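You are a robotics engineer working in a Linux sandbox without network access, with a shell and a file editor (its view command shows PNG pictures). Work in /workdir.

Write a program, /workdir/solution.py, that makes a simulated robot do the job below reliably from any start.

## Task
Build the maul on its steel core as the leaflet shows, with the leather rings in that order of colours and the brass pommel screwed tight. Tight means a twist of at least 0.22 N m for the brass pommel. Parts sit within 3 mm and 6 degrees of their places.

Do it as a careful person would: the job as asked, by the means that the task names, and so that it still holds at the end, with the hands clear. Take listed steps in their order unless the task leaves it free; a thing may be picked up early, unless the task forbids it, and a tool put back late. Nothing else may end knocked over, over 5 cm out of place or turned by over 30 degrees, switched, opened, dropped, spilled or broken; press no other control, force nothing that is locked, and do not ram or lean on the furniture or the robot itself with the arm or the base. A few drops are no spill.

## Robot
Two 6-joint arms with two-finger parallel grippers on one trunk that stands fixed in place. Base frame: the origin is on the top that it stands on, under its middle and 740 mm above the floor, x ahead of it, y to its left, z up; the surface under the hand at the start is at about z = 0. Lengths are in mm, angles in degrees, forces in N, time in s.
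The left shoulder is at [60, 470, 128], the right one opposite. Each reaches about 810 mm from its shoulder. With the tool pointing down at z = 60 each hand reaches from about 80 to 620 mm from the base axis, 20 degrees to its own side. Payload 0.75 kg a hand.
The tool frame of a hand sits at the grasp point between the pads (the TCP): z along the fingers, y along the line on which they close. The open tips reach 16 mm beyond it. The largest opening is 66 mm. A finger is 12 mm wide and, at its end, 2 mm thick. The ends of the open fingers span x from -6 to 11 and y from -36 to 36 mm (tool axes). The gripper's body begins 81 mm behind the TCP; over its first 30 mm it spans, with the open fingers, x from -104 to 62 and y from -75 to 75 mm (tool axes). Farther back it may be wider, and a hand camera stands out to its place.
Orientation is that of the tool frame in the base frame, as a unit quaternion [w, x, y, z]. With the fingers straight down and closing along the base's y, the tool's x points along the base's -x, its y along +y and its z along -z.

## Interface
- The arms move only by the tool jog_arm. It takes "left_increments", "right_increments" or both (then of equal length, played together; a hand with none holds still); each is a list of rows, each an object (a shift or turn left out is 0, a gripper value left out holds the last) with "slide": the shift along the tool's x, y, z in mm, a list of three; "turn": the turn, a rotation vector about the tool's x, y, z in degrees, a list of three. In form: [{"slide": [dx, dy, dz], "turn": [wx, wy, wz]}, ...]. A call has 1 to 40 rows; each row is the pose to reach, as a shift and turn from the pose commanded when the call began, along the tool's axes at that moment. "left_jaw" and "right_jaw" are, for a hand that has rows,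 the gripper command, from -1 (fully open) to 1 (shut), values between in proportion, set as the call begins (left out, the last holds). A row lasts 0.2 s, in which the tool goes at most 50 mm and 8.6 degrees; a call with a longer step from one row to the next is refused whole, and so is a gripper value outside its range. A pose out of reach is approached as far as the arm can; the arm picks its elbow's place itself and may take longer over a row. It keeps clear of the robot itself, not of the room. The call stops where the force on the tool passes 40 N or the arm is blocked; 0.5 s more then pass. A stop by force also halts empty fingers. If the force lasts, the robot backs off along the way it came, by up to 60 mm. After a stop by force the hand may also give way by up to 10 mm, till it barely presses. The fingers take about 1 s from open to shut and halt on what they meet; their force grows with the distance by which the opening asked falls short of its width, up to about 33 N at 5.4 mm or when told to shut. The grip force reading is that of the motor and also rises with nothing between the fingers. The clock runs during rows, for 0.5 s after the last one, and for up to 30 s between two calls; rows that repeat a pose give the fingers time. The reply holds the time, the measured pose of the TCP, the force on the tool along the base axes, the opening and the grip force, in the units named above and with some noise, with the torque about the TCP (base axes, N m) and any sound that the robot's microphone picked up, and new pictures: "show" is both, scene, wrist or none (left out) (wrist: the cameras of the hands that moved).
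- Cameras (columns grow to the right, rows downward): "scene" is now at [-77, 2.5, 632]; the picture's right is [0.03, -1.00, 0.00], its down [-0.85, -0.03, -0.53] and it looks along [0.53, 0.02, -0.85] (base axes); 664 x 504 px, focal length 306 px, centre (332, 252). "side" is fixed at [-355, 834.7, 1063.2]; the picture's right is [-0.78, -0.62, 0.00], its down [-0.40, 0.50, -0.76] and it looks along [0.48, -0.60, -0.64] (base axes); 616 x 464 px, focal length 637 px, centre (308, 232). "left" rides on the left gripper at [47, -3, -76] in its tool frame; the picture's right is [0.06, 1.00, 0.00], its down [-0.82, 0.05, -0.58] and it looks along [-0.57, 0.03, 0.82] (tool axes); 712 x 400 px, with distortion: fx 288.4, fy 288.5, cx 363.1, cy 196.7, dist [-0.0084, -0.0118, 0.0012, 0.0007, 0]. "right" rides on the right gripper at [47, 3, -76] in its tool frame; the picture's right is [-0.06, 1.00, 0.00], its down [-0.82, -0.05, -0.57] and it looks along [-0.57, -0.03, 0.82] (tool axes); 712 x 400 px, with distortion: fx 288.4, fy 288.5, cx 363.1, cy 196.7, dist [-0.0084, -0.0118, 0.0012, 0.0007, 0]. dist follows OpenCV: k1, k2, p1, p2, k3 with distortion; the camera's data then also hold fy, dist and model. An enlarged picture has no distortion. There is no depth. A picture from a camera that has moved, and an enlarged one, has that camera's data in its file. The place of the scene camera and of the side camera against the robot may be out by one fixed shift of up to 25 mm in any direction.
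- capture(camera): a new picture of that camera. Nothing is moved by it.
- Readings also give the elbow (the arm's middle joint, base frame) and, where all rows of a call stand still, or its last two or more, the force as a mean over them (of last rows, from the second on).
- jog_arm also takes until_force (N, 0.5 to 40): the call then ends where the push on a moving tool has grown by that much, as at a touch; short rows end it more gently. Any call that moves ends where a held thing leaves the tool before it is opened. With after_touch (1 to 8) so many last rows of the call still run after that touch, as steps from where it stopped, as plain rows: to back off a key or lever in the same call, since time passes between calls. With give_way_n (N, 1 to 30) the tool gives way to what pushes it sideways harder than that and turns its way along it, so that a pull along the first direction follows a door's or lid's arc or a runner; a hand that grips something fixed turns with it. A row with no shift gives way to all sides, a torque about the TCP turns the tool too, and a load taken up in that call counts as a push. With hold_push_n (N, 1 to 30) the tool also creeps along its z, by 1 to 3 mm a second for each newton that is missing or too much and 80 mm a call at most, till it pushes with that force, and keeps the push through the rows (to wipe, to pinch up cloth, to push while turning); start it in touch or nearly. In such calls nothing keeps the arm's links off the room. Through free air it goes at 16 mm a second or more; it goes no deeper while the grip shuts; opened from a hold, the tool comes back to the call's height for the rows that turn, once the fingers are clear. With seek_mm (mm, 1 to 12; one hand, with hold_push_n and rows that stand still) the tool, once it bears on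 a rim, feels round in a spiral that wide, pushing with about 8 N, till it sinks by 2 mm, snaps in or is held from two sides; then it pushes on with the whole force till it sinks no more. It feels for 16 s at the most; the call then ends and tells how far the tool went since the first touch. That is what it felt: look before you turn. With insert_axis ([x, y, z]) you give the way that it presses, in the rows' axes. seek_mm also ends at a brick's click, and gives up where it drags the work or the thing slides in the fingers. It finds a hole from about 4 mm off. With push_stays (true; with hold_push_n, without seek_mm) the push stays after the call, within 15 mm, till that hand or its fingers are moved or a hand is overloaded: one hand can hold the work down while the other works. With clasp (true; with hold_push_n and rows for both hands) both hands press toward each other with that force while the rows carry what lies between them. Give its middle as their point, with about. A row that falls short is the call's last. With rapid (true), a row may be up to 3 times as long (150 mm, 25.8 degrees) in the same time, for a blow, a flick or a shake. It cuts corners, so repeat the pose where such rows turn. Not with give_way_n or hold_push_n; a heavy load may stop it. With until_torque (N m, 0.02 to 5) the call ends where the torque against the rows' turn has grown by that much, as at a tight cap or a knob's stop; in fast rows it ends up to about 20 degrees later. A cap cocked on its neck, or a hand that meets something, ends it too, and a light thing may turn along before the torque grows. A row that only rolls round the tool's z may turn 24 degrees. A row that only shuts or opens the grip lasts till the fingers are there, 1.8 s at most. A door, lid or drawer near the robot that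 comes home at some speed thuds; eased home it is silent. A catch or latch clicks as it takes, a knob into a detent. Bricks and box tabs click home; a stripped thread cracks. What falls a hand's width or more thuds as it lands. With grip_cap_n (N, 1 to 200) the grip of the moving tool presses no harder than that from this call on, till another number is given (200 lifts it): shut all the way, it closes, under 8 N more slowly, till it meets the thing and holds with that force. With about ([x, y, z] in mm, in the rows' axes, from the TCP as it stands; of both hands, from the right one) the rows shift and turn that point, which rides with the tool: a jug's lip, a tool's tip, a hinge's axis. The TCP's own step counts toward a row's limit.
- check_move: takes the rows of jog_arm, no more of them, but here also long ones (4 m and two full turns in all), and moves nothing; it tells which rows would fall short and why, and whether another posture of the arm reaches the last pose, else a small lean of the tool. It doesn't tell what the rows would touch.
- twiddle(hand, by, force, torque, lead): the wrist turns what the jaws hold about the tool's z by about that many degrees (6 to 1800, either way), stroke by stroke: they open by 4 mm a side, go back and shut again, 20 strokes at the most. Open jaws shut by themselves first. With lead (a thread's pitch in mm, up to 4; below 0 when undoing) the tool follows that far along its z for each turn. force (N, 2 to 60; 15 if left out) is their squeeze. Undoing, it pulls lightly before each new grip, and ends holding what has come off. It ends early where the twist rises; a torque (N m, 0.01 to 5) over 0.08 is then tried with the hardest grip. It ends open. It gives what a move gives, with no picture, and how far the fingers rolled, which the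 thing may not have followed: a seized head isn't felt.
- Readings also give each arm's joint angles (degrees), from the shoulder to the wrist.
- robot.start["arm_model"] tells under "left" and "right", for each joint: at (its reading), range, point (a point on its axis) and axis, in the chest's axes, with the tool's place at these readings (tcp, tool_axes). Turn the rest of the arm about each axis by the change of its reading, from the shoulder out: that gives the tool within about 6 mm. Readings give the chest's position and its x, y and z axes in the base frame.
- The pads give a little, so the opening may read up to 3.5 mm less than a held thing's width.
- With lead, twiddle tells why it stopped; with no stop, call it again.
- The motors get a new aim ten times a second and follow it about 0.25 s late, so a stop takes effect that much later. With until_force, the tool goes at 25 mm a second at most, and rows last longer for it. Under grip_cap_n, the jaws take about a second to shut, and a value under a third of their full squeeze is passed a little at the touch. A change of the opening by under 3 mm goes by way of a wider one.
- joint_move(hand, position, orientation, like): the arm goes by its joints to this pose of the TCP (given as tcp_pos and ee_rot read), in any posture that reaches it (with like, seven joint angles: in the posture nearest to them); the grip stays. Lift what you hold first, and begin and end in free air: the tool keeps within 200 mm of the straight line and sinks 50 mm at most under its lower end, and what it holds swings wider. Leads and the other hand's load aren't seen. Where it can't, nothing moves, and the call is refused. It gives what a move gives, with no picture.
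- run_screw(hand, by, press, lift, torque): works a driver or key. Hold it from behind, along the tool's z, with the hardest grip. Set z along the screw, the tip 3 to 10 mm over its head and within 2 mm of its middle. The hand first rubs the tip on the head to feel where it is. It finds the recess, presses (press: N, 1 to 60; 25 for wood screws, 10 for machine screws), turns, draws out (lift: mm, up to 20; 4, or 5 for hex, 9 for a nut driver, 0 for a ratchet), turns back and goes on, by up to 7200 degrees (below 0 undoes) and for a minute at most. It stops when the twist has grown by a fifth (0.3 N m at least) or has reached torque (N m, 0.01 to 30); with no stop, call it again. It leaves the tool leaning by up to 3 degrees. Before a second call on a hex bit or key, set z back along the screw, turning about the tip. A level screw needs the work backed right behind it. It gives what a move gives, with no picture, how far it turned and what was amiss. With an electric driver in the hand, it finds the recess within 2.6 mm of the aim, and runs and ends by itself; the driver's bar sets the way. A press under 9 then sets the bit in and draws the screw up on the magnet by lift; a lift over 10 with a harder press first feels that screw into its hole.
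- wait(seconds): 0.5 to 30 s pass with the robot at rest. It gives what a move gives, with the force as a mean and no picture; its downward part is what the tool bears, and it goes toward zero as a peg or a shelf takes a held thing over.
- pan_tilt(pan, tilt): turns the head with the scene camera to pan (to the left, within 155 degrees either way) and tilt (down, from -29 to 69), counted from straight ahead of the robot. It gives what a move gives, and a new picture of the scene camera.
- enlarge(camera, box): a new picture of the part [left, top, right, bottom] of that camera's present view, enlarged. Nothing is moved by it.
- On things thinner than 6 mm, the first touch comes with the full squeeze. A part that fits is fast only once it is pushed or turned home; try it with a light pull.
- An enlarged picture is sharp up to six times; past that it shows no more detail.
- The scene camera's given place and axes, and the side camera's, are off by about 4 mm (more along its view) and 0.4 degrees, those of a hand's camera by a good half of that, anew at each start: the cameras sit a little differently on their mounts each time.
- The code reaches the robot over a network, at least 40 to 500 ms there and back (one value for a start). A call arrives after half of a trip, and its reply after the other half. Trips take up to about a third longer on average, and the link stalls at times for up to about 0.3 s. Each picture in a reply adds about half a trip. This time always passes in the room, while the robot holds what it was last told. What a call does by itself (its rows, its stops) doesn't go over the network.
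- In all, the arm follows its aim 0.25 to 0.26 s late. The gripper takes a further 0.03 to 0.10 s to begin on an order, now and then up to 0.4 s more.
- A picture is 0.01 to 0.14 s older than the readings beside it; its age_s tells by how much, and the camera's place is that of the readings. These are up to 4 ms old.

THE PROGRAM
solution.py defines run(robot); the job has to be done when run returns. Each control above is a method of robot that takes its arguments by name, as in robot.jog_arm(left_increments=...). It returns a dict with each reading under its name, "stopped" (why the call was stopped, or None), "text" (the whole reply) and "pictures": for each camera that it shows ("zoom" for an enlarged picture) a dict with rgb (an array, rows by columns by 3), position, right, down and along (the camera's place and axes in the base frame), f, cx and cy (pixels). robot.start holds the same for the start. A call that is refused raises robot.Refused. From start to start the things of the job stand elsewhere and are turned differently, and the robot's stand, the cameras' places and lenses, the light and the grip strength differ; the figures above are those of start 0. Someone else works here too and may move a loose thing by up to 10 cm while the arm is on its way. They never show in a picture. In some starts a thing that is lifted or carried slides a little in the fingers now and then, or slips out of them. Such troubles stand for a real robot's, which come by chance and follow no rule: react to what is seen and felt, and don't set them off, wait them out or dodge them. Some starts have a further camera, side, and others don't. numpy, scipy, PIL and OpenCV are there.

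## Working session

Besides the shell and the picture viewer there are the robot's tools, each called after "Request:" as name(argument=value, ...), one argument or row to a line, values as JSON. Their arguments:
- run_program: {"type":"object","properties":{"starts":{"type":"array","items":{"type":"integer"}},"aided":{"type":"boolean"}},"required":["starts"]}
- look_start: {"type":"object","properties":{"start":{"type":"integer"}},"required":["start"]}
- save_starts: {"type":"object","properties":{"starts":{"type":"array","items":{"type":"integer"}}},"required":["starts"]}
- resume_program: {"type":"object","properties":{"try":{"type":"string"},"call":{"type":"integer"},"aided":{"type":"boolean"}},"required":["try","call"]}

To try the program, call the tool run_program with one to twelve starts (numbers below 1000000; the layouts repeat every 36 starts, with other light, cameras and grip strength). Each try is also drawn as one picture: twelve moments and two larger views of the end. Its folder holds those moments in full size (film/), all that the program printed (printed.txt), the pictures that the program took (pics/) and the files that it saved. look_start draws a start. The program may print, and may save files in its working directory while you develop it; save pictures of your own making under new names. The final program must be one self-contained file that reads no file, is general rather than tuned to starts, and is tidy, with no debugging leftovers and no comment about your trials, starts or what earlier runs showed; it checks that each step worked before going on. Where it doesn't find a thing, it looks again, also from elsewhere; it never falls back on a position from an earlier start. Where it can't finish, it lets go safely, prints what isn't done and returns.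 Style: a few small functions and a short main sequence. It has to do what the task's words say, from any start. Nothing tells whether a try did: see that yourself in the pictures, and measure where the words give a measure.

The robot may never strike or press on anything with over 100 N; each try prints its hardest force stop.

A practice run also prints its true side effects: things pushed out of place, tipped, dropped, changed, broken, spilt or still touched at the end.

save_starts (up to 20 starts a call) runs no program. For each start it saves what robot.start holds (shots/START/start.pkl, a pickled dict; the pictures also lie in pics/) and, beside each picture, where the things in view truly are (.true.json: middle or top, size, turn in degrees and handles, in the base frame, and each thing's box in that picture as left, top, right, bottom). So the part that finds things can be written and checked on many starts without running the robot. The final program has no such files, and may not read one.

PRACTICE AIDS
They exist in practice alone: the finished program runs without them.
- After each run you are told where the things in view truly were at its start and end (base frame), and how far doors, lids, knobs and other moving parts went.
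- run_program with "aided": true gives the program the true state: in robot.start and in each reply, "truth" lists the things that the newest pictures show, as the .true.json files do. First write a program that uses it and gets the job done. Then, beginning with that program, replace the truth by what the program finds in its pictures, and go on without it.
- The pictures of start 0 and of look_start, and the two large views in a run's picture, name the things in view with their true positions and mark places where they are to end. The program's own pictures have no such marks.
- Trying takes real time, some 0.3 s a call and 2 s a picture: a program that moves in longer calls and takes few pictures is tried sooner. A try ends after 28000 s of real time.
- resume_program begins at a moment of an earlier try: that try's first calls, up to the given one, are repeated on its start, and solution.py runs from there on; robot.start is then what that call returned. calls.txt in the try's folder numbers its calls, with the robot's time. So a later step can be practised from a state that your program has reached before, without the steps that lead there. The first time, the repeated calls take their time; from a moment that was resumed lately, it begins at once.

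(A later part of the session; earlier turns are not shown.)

```bash
cd /workdir && cat src/60_work.py src/90_main.py
```

```text
# -------------------------------------------------------------- getting set

FINGERTIP_HEIGHT = {HEAD: 5, GUARD: -5.3, RING: -5, FERRULE: -3.3, POMMEL: -8}  # above the part's middle
LEAN = 35  # between the fingers and the axis of the part, so that the core passes by the hand


def hold_for(shape, lean):
    """The tool's pose in the axes of the part that it holds."""
    height = FINGERTIP_HEIGHT[shape] + 12 * np.cos(np.radians(lean)) + 6 * np.sin(np.radians(lean))
    return frame(height * UP) @ spin("y", 180 - lean) @ frame(-PAD)


def opening_for(shape):
    return min(OPEN, 2 * shape.radius + 18)


def backed_off(pose, distance):
    return nudge(pose, distance * unit(UP - axis_of(pose)))


def over_core(bench, hand, height, swivel=0):
    """An upright frame on the core's axis, its x pointing away from the hand's shoulder."""
    return frame((*bench.tip[:2], height)) @ spin("z", bearing(bench.tip - hand.shoulder) + swivel)


def rest_pose(bench, hand):
    return frame(bench.tip) @ spin("z", -80 * hand.sign) @ frame((-300, 0, 60)) @ spin("y", 157)


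def watch_poses(bench, hand):
    """Two poses from which the hand looks up at the core's tip, the nearer one first."""
    poses = frame(bench.tip) @ spin("z", np.array([-43, -103]) * hand.sign) @ frame((-150, 0, -45)) @ spin("y", 125)
    return sorted(poses, key=lambda pose: norm(at(pose) - at(hand.pose())))


def find_fingers(hand):
    """Corrects the place of the hand's camera by where it shows the open fingertips. Tells whether it does."""
    view = hand.look(carry(hand.pose(), 12 * UP)[0], 32)
    guesses = at_depths(view, Thing(FINGERS, hand.pose()), range(-8, 9, 2))
    found = best(fit(view, guess, 5, 0.1) for guess in search(view, guesses, 10, 0.6)[:2])
    if found.score > 0.5:
        hand.lens_fix = inv(found.pose) @ hand.pose() @ hand.lens_fix
    return found.score > 0.5


def onto_thread(view, tip):
    """The tip, slid along the core to the end of the only stretch with cross stripes. These count toward its score."""
    up, heights = axis_of(tip.pose), np.arange(-70, 85, 0.5)
    across = np.outer(np.linspace(-2.5, 2.5, 11), unit(np.cross(up, at(tip.pose) - at(view.pose))))
    strip = cv2.blur(tones(view.colours(at(tip.pose) + np.outer(heights, up)[:, None] + across)), (3, 1))
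    change = abs(np.diff(strip.mean(axis=2), axis=0)).mean(axis=1)
    pattern = np.repeat([-0.8, 0, 1, 0, -0.8], [20, 2, 29, 2, 12]) / 29
    stripes = np.correlate(change ** 2 / (change ** 2 + 0.03 ** 2), pattern).clip(0)
    found = [replace(tip, score=0)]
    for peak in find_peaks(stripes, height=stripes.max() / 2, distance=24)[0]:
        slid = fit(view, replace(tip, pose=nudge(tip.pose, heights[peak + 50] * up)), 2, 2, 4)
        found.append(replace(slid, score=np.sqrt(slid.score * stripes[peak])))
    return best(found)


def find_tip(view, bench, offset=0):
    """The core's tip in this view, sought that far from its place. A short end is found with the parts below it."""
    end = core_end(min(45, TIP_HEIGHT - bench.top - 2))
    below = [(part.shape, at(part.pose)[2] - TIP_HEIGHT, 1) for part in bench.stack if at(part.pose)[2] > 190]
    tip = find(view, Thing(Pile((end, 0, 3), *below), frame(bench.tip + offset)), 20, 2)
    if below:
        closer = search(view, [replace(tip, shape=Pile((end, 0, 3)))], 1.5, 0.3)[0]
        tip = replace(tip, pose=fit(view, closer, 1, 0.1, 3).pose)
    elif unit(at(view.pose) - bench.tip)[2] < 0.45:
        tip = onto_thread(view, tip)
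    return as_far_as(view, tip, bench.tip)


def clear_view(hand):
    """Takes the hand out of the scene camera's view, and checks its own camera on the way."""
    lens_known = find_fingers(hand)
    hand.slide(nudge(hand.planned(), 25 * UP))
    hand.travel(frame((260, 540 * hand.sign, 290)) @ spin("y", 180), [], OPEN)
    if not lens_known:
        find_fingers(hand)


def learn_core(bench, hand):
    """Lets the hand learn its sag by looking at the core's tip from the poses in which it will work."""
    above = over_core(bench, hand, TIP_HEIGHT + 32) @ frame((-15, 0, 0)) @ hold_for(RING, LEAN + 3)
    for pose in (*watch_poses(bench, hand), above, rest_pose(bench, hand)):
        hand.travel(pose, bench.obstacles(hand))
        view = hand.look(bench.tip - 8 * UP, 62)
        tip = best(find_tip(view, bench, offset) for offset in grid((-30, 0, 30), (-30, 0)) @ (view.pose[:3, 0], UP))
        if tip.score > 0.5:
            hand.learn_sag(tip, frame(bench.tip))


def get_set(robot):
    """Reads the leaflet, finds the board and the parts, and gets to know the hands."""
    rig = Rig(robot)
    hands = [Hand(rig, "left"), Hand(rig, "right")]
    for hand in hands:
        clear_view(hand)
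    bench = Bench(Head(rig), hands)
    bench.survey(bench.head, 96)
    for hand in hands:
        learn_core(bench, hand)
    return bench


# ------------------------------------------------------------------ picking

def next_part(bench):
    """The part for the next step. A ring is told by its colour, so all that are left are sought first."""
    step = bench.step
    alike = {k for k in range(step, len(STEPS)) if STEPS[k] is STEPS[step]}
    for margin, camera in itertools.product((96, 280), (bench.head, *bench.hands)):
        bench.survey(camera, margin)
        if alike <= set(bench.loose()):
            break
    if step not in bench.loose():
        raise Setback(f"the {STEPS[step].name} is not to be seen")
    return bench.loose()[step]


def strain_of(joints):
    """How awkward the posture is: the wrist rolled far or nearly straight, the elbow nearly straight."""
    elbow, roll, bend, twist = joints.T[2:]
    return abs(roll) / 25 + abs(twist) / 60 + np.maximum(25 - bend, 0) / 3 + np.maximum(70 - elbow, 0) / 4


def best_grasp(bench, hand, part, lean):
    """The merit, the tool pose and the clearance of this hand's best grasp with that lean, or None."""
    hold, hull, half = hold_for(part.shape, lean), hand_hull(opening_for(part.shape)), part.shape.half
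    goals = part.pose @ spin("z", np.arange(0, 360, 10)) @ hold
    goals = goals[axis_of(goals)[:, 2] < -0.4]
    elbow = hand.joints(over_core(bench, hand, TIP_HEIGHT + 45 + half) @ hold)[2]
    if not len(goals) or elbow < JOINT_RANGE[0, 2] + 6:
        return None
    joints = hand.joints(np.array([backed_off(goals, distance) for distance in (0, 15, 45)]))
    gaps = hand.clearance(joints, hull, bench.obstacles(hand)).min(axis=0)
    room = hand.clearance(joints, hull[hull[:, 2] < -20], bench.obstacles(hand)).min(axis=0)
    merit = np.minimum(room, 12) / 3 + 10 * np.minimum(gaps - 1, 0)
    merit -= strain_of(joints[0]) + max(52 - elbow, 0) / 4 + abs(lean - LEAN) / 5
    merit -= np.clip(drop_of(bench, hand, inv(hold) @ frame(-half * UP)) - 25, 0, 40) / 5
    merit -= sum(5 * (norm(at((goals - earlier) @ frame(-60 * UP)), axis=1) < 25) for earlier in bench.grasps)
    return merit.max(), goals[merit.argmax()], gaps[merit.argmax()]


def plan_grasp(bench, part):
    """The hand and the tool pose that take the part best, and not in a way that has failed before."""
    ways_up = [part, replace(part, pose=part.pose @ spin("x", 180))][:1 + part.shape.either_way]
    options = []
    for lean, hand, way_up in itertools.product((LEAN, 45, 25, 50, 55, 15, 65, 75), bench.hands, ways_up):
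        if any(option[0] > 4 - abs(lean - LEAN) / 5 for option in options):
            break
        if grasp := best_grasp(bench, hand, way_up, lean):
            options.append((*grasp, hand))
    _, goal, gap, hand = max(options, key=lambda option: option[0], default=(0, None, -99, None))
    if gap < -5:
        raise Setback(f"no hand can take the {part.shape.name} where it lies")
    return hand, goal


def sight_part(hand, part, reach):
    """The part as the hand's own camera shows it."""
    view = hand.look(at(part.pose), np.hypot(part.shape.radius, part.shape.half) + reach)
    seen = find(view, part, reach, 5)
    return seen if seen.score > 0.5 else best([seen, find(view, part, reach, 14)])


def pick(bench, part):
    """Takes the part and lifts it. Returns the hand that holds it."""
    hand, goal = plan_grasp(bench, part)
    hand.travel(backed_off(goal, 45), bench.obstacles(hand), opening_for(part.shape))
    bench.forget(part)
    hold, missed_before = inv(part.pose) @ goal, any(norm(at(goal - earlier)) < 15 for earlier in bench.grasps)
    bench.grasps.append(goal)
    for reach, distance in ((40 if missed_before else 20, 20), (8, 0)):
        seen = sight_part(hand, part, reach)
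        if seen.score < 0.35:
            raise Setback(f"the {part.shape.name} is not where it was")
        if tilt_between(seen.pose, part.pose) > 5 and axis_of(part.pose)[2] < 0.99:
            part = replace(part, pose=nudge(part.pose, turn=swing(axis_of(part.pose), axis_of(seen.pose))))
        hand.learn_sag(seen, part.pose, 3 if part.shape is POMMEL else 1)
        hand.settle(backed_off(part.pose @ hold, distance), np.array([1.2, 1.2, 0.8]) + distance / 5)
    hand.source = hand.pose()
    width = hand.grip(0)
    hand.load = replace(part, pose=inv(hand.source) @ part.pose)
    if not -5 < width - 2 * part.shape.radius < 2:
        hand.grip(opening_for(part.shape))
    hand.slide(backed_off(hand.source, 45))
    if hand.load is None:
        raise Setback(f"the fingers did not take the {part.shape.name} squarely")
    check_load(hand)
    return hand


def check_load(hand):
    """Looks how the part lies in the fingers."""
    seen = sight_part(hand, hand.held(), 10)
    if seen.score < 0.3:
        raise Setback(f"the {seen.shape.name} has shifted in the fingers")
    hand.load = replace(seen, pose=inv(hand.pose()) @ seen.pose)


# ---------------------------------------------------------------- threading

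def mouth_of(load):
    """The middle of the held part's lower face in the tool's axes, z up its bore, x the way that the fingers lean."""
    z = -axis_of(load.pose) * np.sign(load.pose[2, 2] + load.pose[0, 2])
    x = unit(UP - z[2] * z)
    mouth = frame(at(load.pose) - load.shape.half * z)
    mouth[:3, :3] = np.transpose([x, np.cross(z, x), z])
    return mouth


def holding_at(bench, hand, height, swivel=0):
    """The tool's pose that holds the part upright on the core's axis, its lower face at that height."""
    return over_core(bench, hand, height, swivel) @ inv(mouth_of(hand.load))


def hover(bench, hand, height, within):
    """Holds the part that high over the core's tip."""
    hand.settle(holding_at(bench, hand, TIP_HEIGHT + height), (within, within, 2.5), point=at(mouth_of(hand.load)))


def sight_over_core(bench, hand):
    """Corrects the pose of the held part by how the other hand sees it against the core's tip, from two sides."""
    watcher, eyes, rays, normals = bench.other(hand), [], [], []
    for pose in watch_poses(bench, watcher):
        watcher.travel(pose, bench.obstacles(watcher))
        tool, part = hand.pose(), hand.held()
        low, high = bench.tip - 42 * UP, at(part.pose) + (part.shape.half + 20) * UP
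        view = watcher.look((low + high) / 2, norm(high - low) / 2)
        tip = find_tip(view, bench)
        seen = find(view, replace(part, pose=nudge(part.pose, at(tip.pose) - bench.tip)), 15, 4)
        if tip.score < 0.3 or seen.score < 0.3:
            raise Setback(f"the {part.shape.name} does not show over the core")
        fix = frame(bench.tip, swing(axis_of(tip.pose), UP)) @ frame(-at(tip.pose))
        eyes.append(at(fix @ view.pose))
        rays.append(at(fix @ seen.pose) - eyes[-1])
        normals.append(np.cross(rays[-1], axis_of(fix @ seen.pose)))
    axis = np.cross(*normals)
    normals = np.vstack([unit(np.array(normals)), unit(np.cross(normals, rays)) / 10])
    place = np.linalg.lstsq(normals, (normals * np.tile(eyes, (2, 1))).sum(axis=1))[0]
    if norm(place - at(part.pose)) > 20:
        raise Setback(f"the two looks at the {part.shape.name} do not agree")
    hand.load = replace(part, pose=inv(tool) @ frame(place, swing(UP, axis * axis[2])))


def sight_pommel(bench, hand, gap):
    """The ferrule as this hand sees it, and the gap between it and the pommel, which is about as given."""
    view, ferrule, rise = hand.look(bench.tip - 10 * UP, 40), bench.stacked(8), FERRULE.half + POMMEL.half
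    below = (RING, -RING.half - FERRULE.half, 1), (FERRULE, 0, 1)
    rough = frame(at(find(view, replace(ferrule, shape=Pile(*below, (POMMEL, rise + gap, 1))), 12, 2).pose))
    ferrule = find(view, Thing(Pile(*below), rough), 4, 2)
    pommel = find(view, Thing(POMMEL, nudge(rough, (rise + gap) * UP)), 7, 2)
    if ferrule.score < 0.22 or pommel.score < 0.3:
        raise Setback("the pommel does not show on the core")
    for _ in range(3):
        pommel = as_far_as(view, pommel, carry(ferrule.pose, (rise + gap) * UP)[0])
        gap = at(inv(ferrule.pose) @ pommel.pose)[2] - rise
    return ferrule, gap


def start_pommel(bench, hand):
    """Sets the pommel on the tip, with a rub if need be, and starts its thread. Tells whether it has sunk on."""
    hand.slide(holding_at(bench, hand, TIP_HEIGHT - 9), 2)
    inward, outward = (within_room(hand, holding_at(bench, hand, TIP_HEIGHT - 7, swivels), [bench.leaflet])
                       for swivels in (np.arange(0, -46, -5), np.arange(0, 16, 5)))
    for rub in (False, True):
        if rub:
            hand.play([*inward, *inward[::-1], *outward])
        if sight_pommel(bench, bench.other(hand), THREAD_GAP + 1)[1] < THREAD_GAP + 1.3:
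            hand.play(inward)
            return True
    return False


def enter(bench, hand, aside):
    """Sets the held part over the core's tip, aiming that far beside its bore. Tells whether the tip has gone in."""
    closed = hand.load.shape is POMMEL
    for height, within in ((26, 3), (10, 0.7))[:1 + closed]:
        hover(bench, hand, height, within)
        sight_over_core(bench, hand)
    hand.load.pose = hand.load.pose @ frame((*aside, 0))
    if closed:
        hover(bench, hand, 2.5, 0.35)
        return start_pommel(bench, hand)
    hover(bench, hand, 4, 0.6)
    hand.slide(holding_at(bench, hand, TIP_HEIGHT - 15), 4)
    return at(hand.pose() @ mouth_of(hand.load))[2] < TIP_HEIGHT - 8


def thread(bench, hand):
    """Gets the held part onto the core, leads it down as far as it slides and the hand has room, and lets go."""
    hand.travel(holding_at(bench, hand, TIP_HEIGHT + 45), bench.obstacles(hand))
    for aside in (0, 0), (0, 0), (1, 0), (-1, 0), (0, 1), (0, -1):
        if enter(bench, hand, aside):
            break
        hand.slide(holding_at(bench, hand, TIP_HEIGHT + 42), 6)
    else:
        raise Setback(f"the {hand.load.shape.name} does not go onto the core")
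    if hand.load.shape is not POMMEL:
        hand.settle(lowest_hold(bench, hand, mouth_of(hand.load)), (3, 3, 7), (0.4, 0.6, 0.85))
    hand.grip(opening_for(hand.load.shape))


def lowest_hold(bench, hand, mouth):
    """The tool's pose when it has slid the part with this mouth as far down the core as it can."""
    heights = np.linspace(TIP_HEIGHT - 15, max(bench.top + 2, 45), 80)
    poses = np.array([over_core(bench, hand, height) for height in heights]) @ inv(mouth)
    return hand.pose(within_room(hand, poses, bench.obstacles(hand))[-1])


def drop_of(bench, hand, mouth):
    """How far the part with this mouth would have to slide on by itself."""
    return at(lowest_hold(bench, hand, mouth) @ mouth)[2] - bench.top


def within_room(hand, poses, obstacles):
    """The joint angles for these poses, for as long as the body of the hand keeps clear of the obstacles."""
    joints, hull = hand.joints(poses), hand_hull(OPEN)
    free = hand.clearance(joints[1:], hull[hull[:, 2] < -70], obstacles) > 3
    return joints[:1 + np.cumprod(free).sum()]


def standing_place(bench, hand):
    """The tool's pose that stands its part upright on a free spot of the board."""
    hull, obstacles = hand.hull(), bench.obstacles(hand)
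    choices = grid((-60, 0, 60), range(-250, 251, 25), range(0, 360, 30))
    spots = bench.board.pose @ frame(choices * (1, 1, 0), choices * UP)
    poses = spots @ inv(mouth_of(hand.load))
    joints = hand.joints(np.array([poses, backed_off(poses, 45)]))
    free = [thing.shape.distance(at(inv(thing.pose) @ spots)) - 50 for thing in obstacles if thing is not bench.board]
    room = np.min([*free, *hand.clearance(joints, hull[hull[:, 2] < -70], obstacles), joints[0, :, 4]], axis=0)
    effort = norm(at(poses) - at(hand.pose()), axis=1) / 15 + abs(joints[0, :, 3]) / 10
    return poses[np.argmax(np.minimum(room, 20) - effort)]


def stand_back(bench):
    """Puts down what a hand still holds, and takes both hands out of the view."""
    for hand in sorted(bench.hands, key=lambda hand: norm((at(hand.pose()) - bench.tip)[:2])):
        at_core = norm((at(hand.pose()) - bench.tip)[:2]) < 25
        if hand.load:
            if at_core:
                hand.slide(holding_at(bench, hand, TIP_HEIGHT + 42), 6)
            hand.travel(backed_off(hand.source, 45), bench.obstacles(hand))
            hand.settle(nudge(hand.source, 2 * UP), 2)
            hand.grip(opening_for(hand.load.shape))
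            hand.slide(backed_off(hand.source, 45))
        elif at_core:
            if not hand.opening:
                hand.grip(opening_for(POMMEL))
            hand.slide(nudge(hand.planned(), 40 * UP - 70 * unit(axis_of(hand.pose()) * (1, 1, 0))))
        hand.travel(rest_pose(bench, hand), bench.obstacles(hand), OPEN)


# ----------------------------------------------------------------- screwing

TIGHT = 0.22  # N m


def round_pommel(bench, hand, gap, swivel):
    """The tool's pose with its very tips at the pommel's flutes, since they pass on the most twist."""
    return over_core(bench, hand, height_of(9) + gap + 9, swivel) @ spin("y", 135) @ frame((-PAD[0], 0, -8))


def swivel_to(bench, hand, gap, end, pace=7.5, **options):
    """Swings the hand round the core's axis."""
    start = (bearing(axis_of(hand.planned())) - bearing(bench.tip - hand.shoulder) + 180) % 360 - 180
    swivels = np.linspace(start, end, int(abs(end - start) / pace) + 2)[1:]
    hand.play(hand.joints(round_pommel(bench, hand, gap, swivels)), **options)


def stroke(bench, hand, gap, sweep):
    """Takes the pommel, turns it clockwise and lets go. Returns the twist read at the end, or infinity at a stop."""
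    swivel_to(bench, hand, gap, sweep - 55)
    hand.take_stock()
    hand.settle(round_pommel(bench, hand, gap, sweep - 55), 2.5, ())
    if abs(hand.grip(0) - 2 * POMMEL.radius) > 5:
        raise Setback("the fingers missed the pommel")
    swivel_to(bench, hand, gap - 1, -55, 2 + sweep / 22, until_torque=1.4 * TIGHT)
    twist = np.inf if "torque" in (hand.stopped or "") else hand.reading("ft_torque")[2]
    hand.grip(opening_for(POMMEL))
    return twist


def reach_round_pommel(bench, hand):
    """Sets the open fingers round the pommel and learns the sag along their stroke. Returns the gap under it."""
    gap = THREAD_GAP
    start, pommel = round_pommel(bench, hand, gap, 0), Thing(POMMEL, nudge(bench.stack[-1].pose, gap * UP))
    hand.travel(backed_off(start, 55), bench.obstacles(hand), opening_for(POMMEL))
    seen = sight_part(hand, pommel, 15)
    if seen.score < 0.3:
        raise Setback("the pommel does not show on the core")
    hand.learn_sag(seen, pommel.pose, 3)
    hand.settle(start, 3)
    for swivel in (0, -50, 60):
        swivel_to(bench, hand, gap, swivel)
        ferrule, gap = sight_pommel(bench, hand, gap)
        hand.learn_sag(ferrule, bench.stack[-2].pose, 1)
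    return gap


def screw_down(bench):
    """Runs the pommel down in long strokes, and goes on in short ones till three in a row find it tight."""
    hand = min(bench.hands, key=lambda hand: norm(bench.tip - hand.shoulder))
    gap, friction, firm = reach_round_pommel(bench, hand), [0.2], 0
    for count in range(1, 46):
        sweep = 20 if firm else 36 if gap < 0.9 else 120
        twist = stroke(bench, hand, gap, sweep)
        firm = firm + 1 if twist > np.median(friction) + TIGHT else 0
        if not firm:
            friction.append(twist)
            gap = max(gap - PITCH * sweep / 360, 0)
        if firm >= 3 or count % 5 == 0:
            gap = max(sight_pommel(bench, hand, gap)[1], 0)
        if firm >= 3 and gap < 1.5:
            return
    raise Setback("the pommel does not come tight")


# --------------------------------------------------------------------- main

def attempt(action, bench):
    """Runs the action. Tells whether it went without a setback."""
    try:
        action(bench)
        return True
    except (Setback, bench.head.rig.robot.Refused) as setback:
        print(f"Setback: {setback}.")
        return False


def add_part(bench):
    """Threads the next part. If it lies so that the hand could not lead it down the core, it is first stood up."""
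    hand = pick(bench, next_part(bench))
    if drop_of(bench, hand, mouth_of(hand.load)) < 60:
        thread(bench, hand)
    else:
        hand.source = standing_place(bench, hand)


def clear_hands(bench):
    """Empties the hands and takes them away. A part that cannot go back where it lay is stood on a free spot."""
    for _ in range(3):
        if attempt(stand_back, bench):
            return
        for hand in bench.hands:
            if hand.load:
                hand.source = standing_place(bench, hand)
    raise Setback("the hands cannot get clear")


def stack_parts(bench):
    for shape in STEPS:
        for _ in range(5):
            attempt(add_part, bench)
            clear_hands(bench)
            if bench.check_stack():
                break
        else:
            raise Setback(f"the {shape.name} cannot be got onto the core")


def tighten(bench):
    for _ in range(3):
        tight = attempt(screw_down, bench)
        clear_hands(bench)
        if tight:
            return
    raise Setback("the pommel cannot be screwed tight")


def run(robot):
    bench = None
    try:
        bench = get_set(robot)
        stack_parts(bench)
        tighten(bench)
        print("The maul is built.")
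    except (Setback, robot.Refused) as setback:
        left = [f"fit the {shape.name}" for shape in STEPS[bench.step if bench else 0:]]
        print(f"Stopped: {setback}. Still to do: {', '.join([*left, 'screw the pommel tight'])}.")
```

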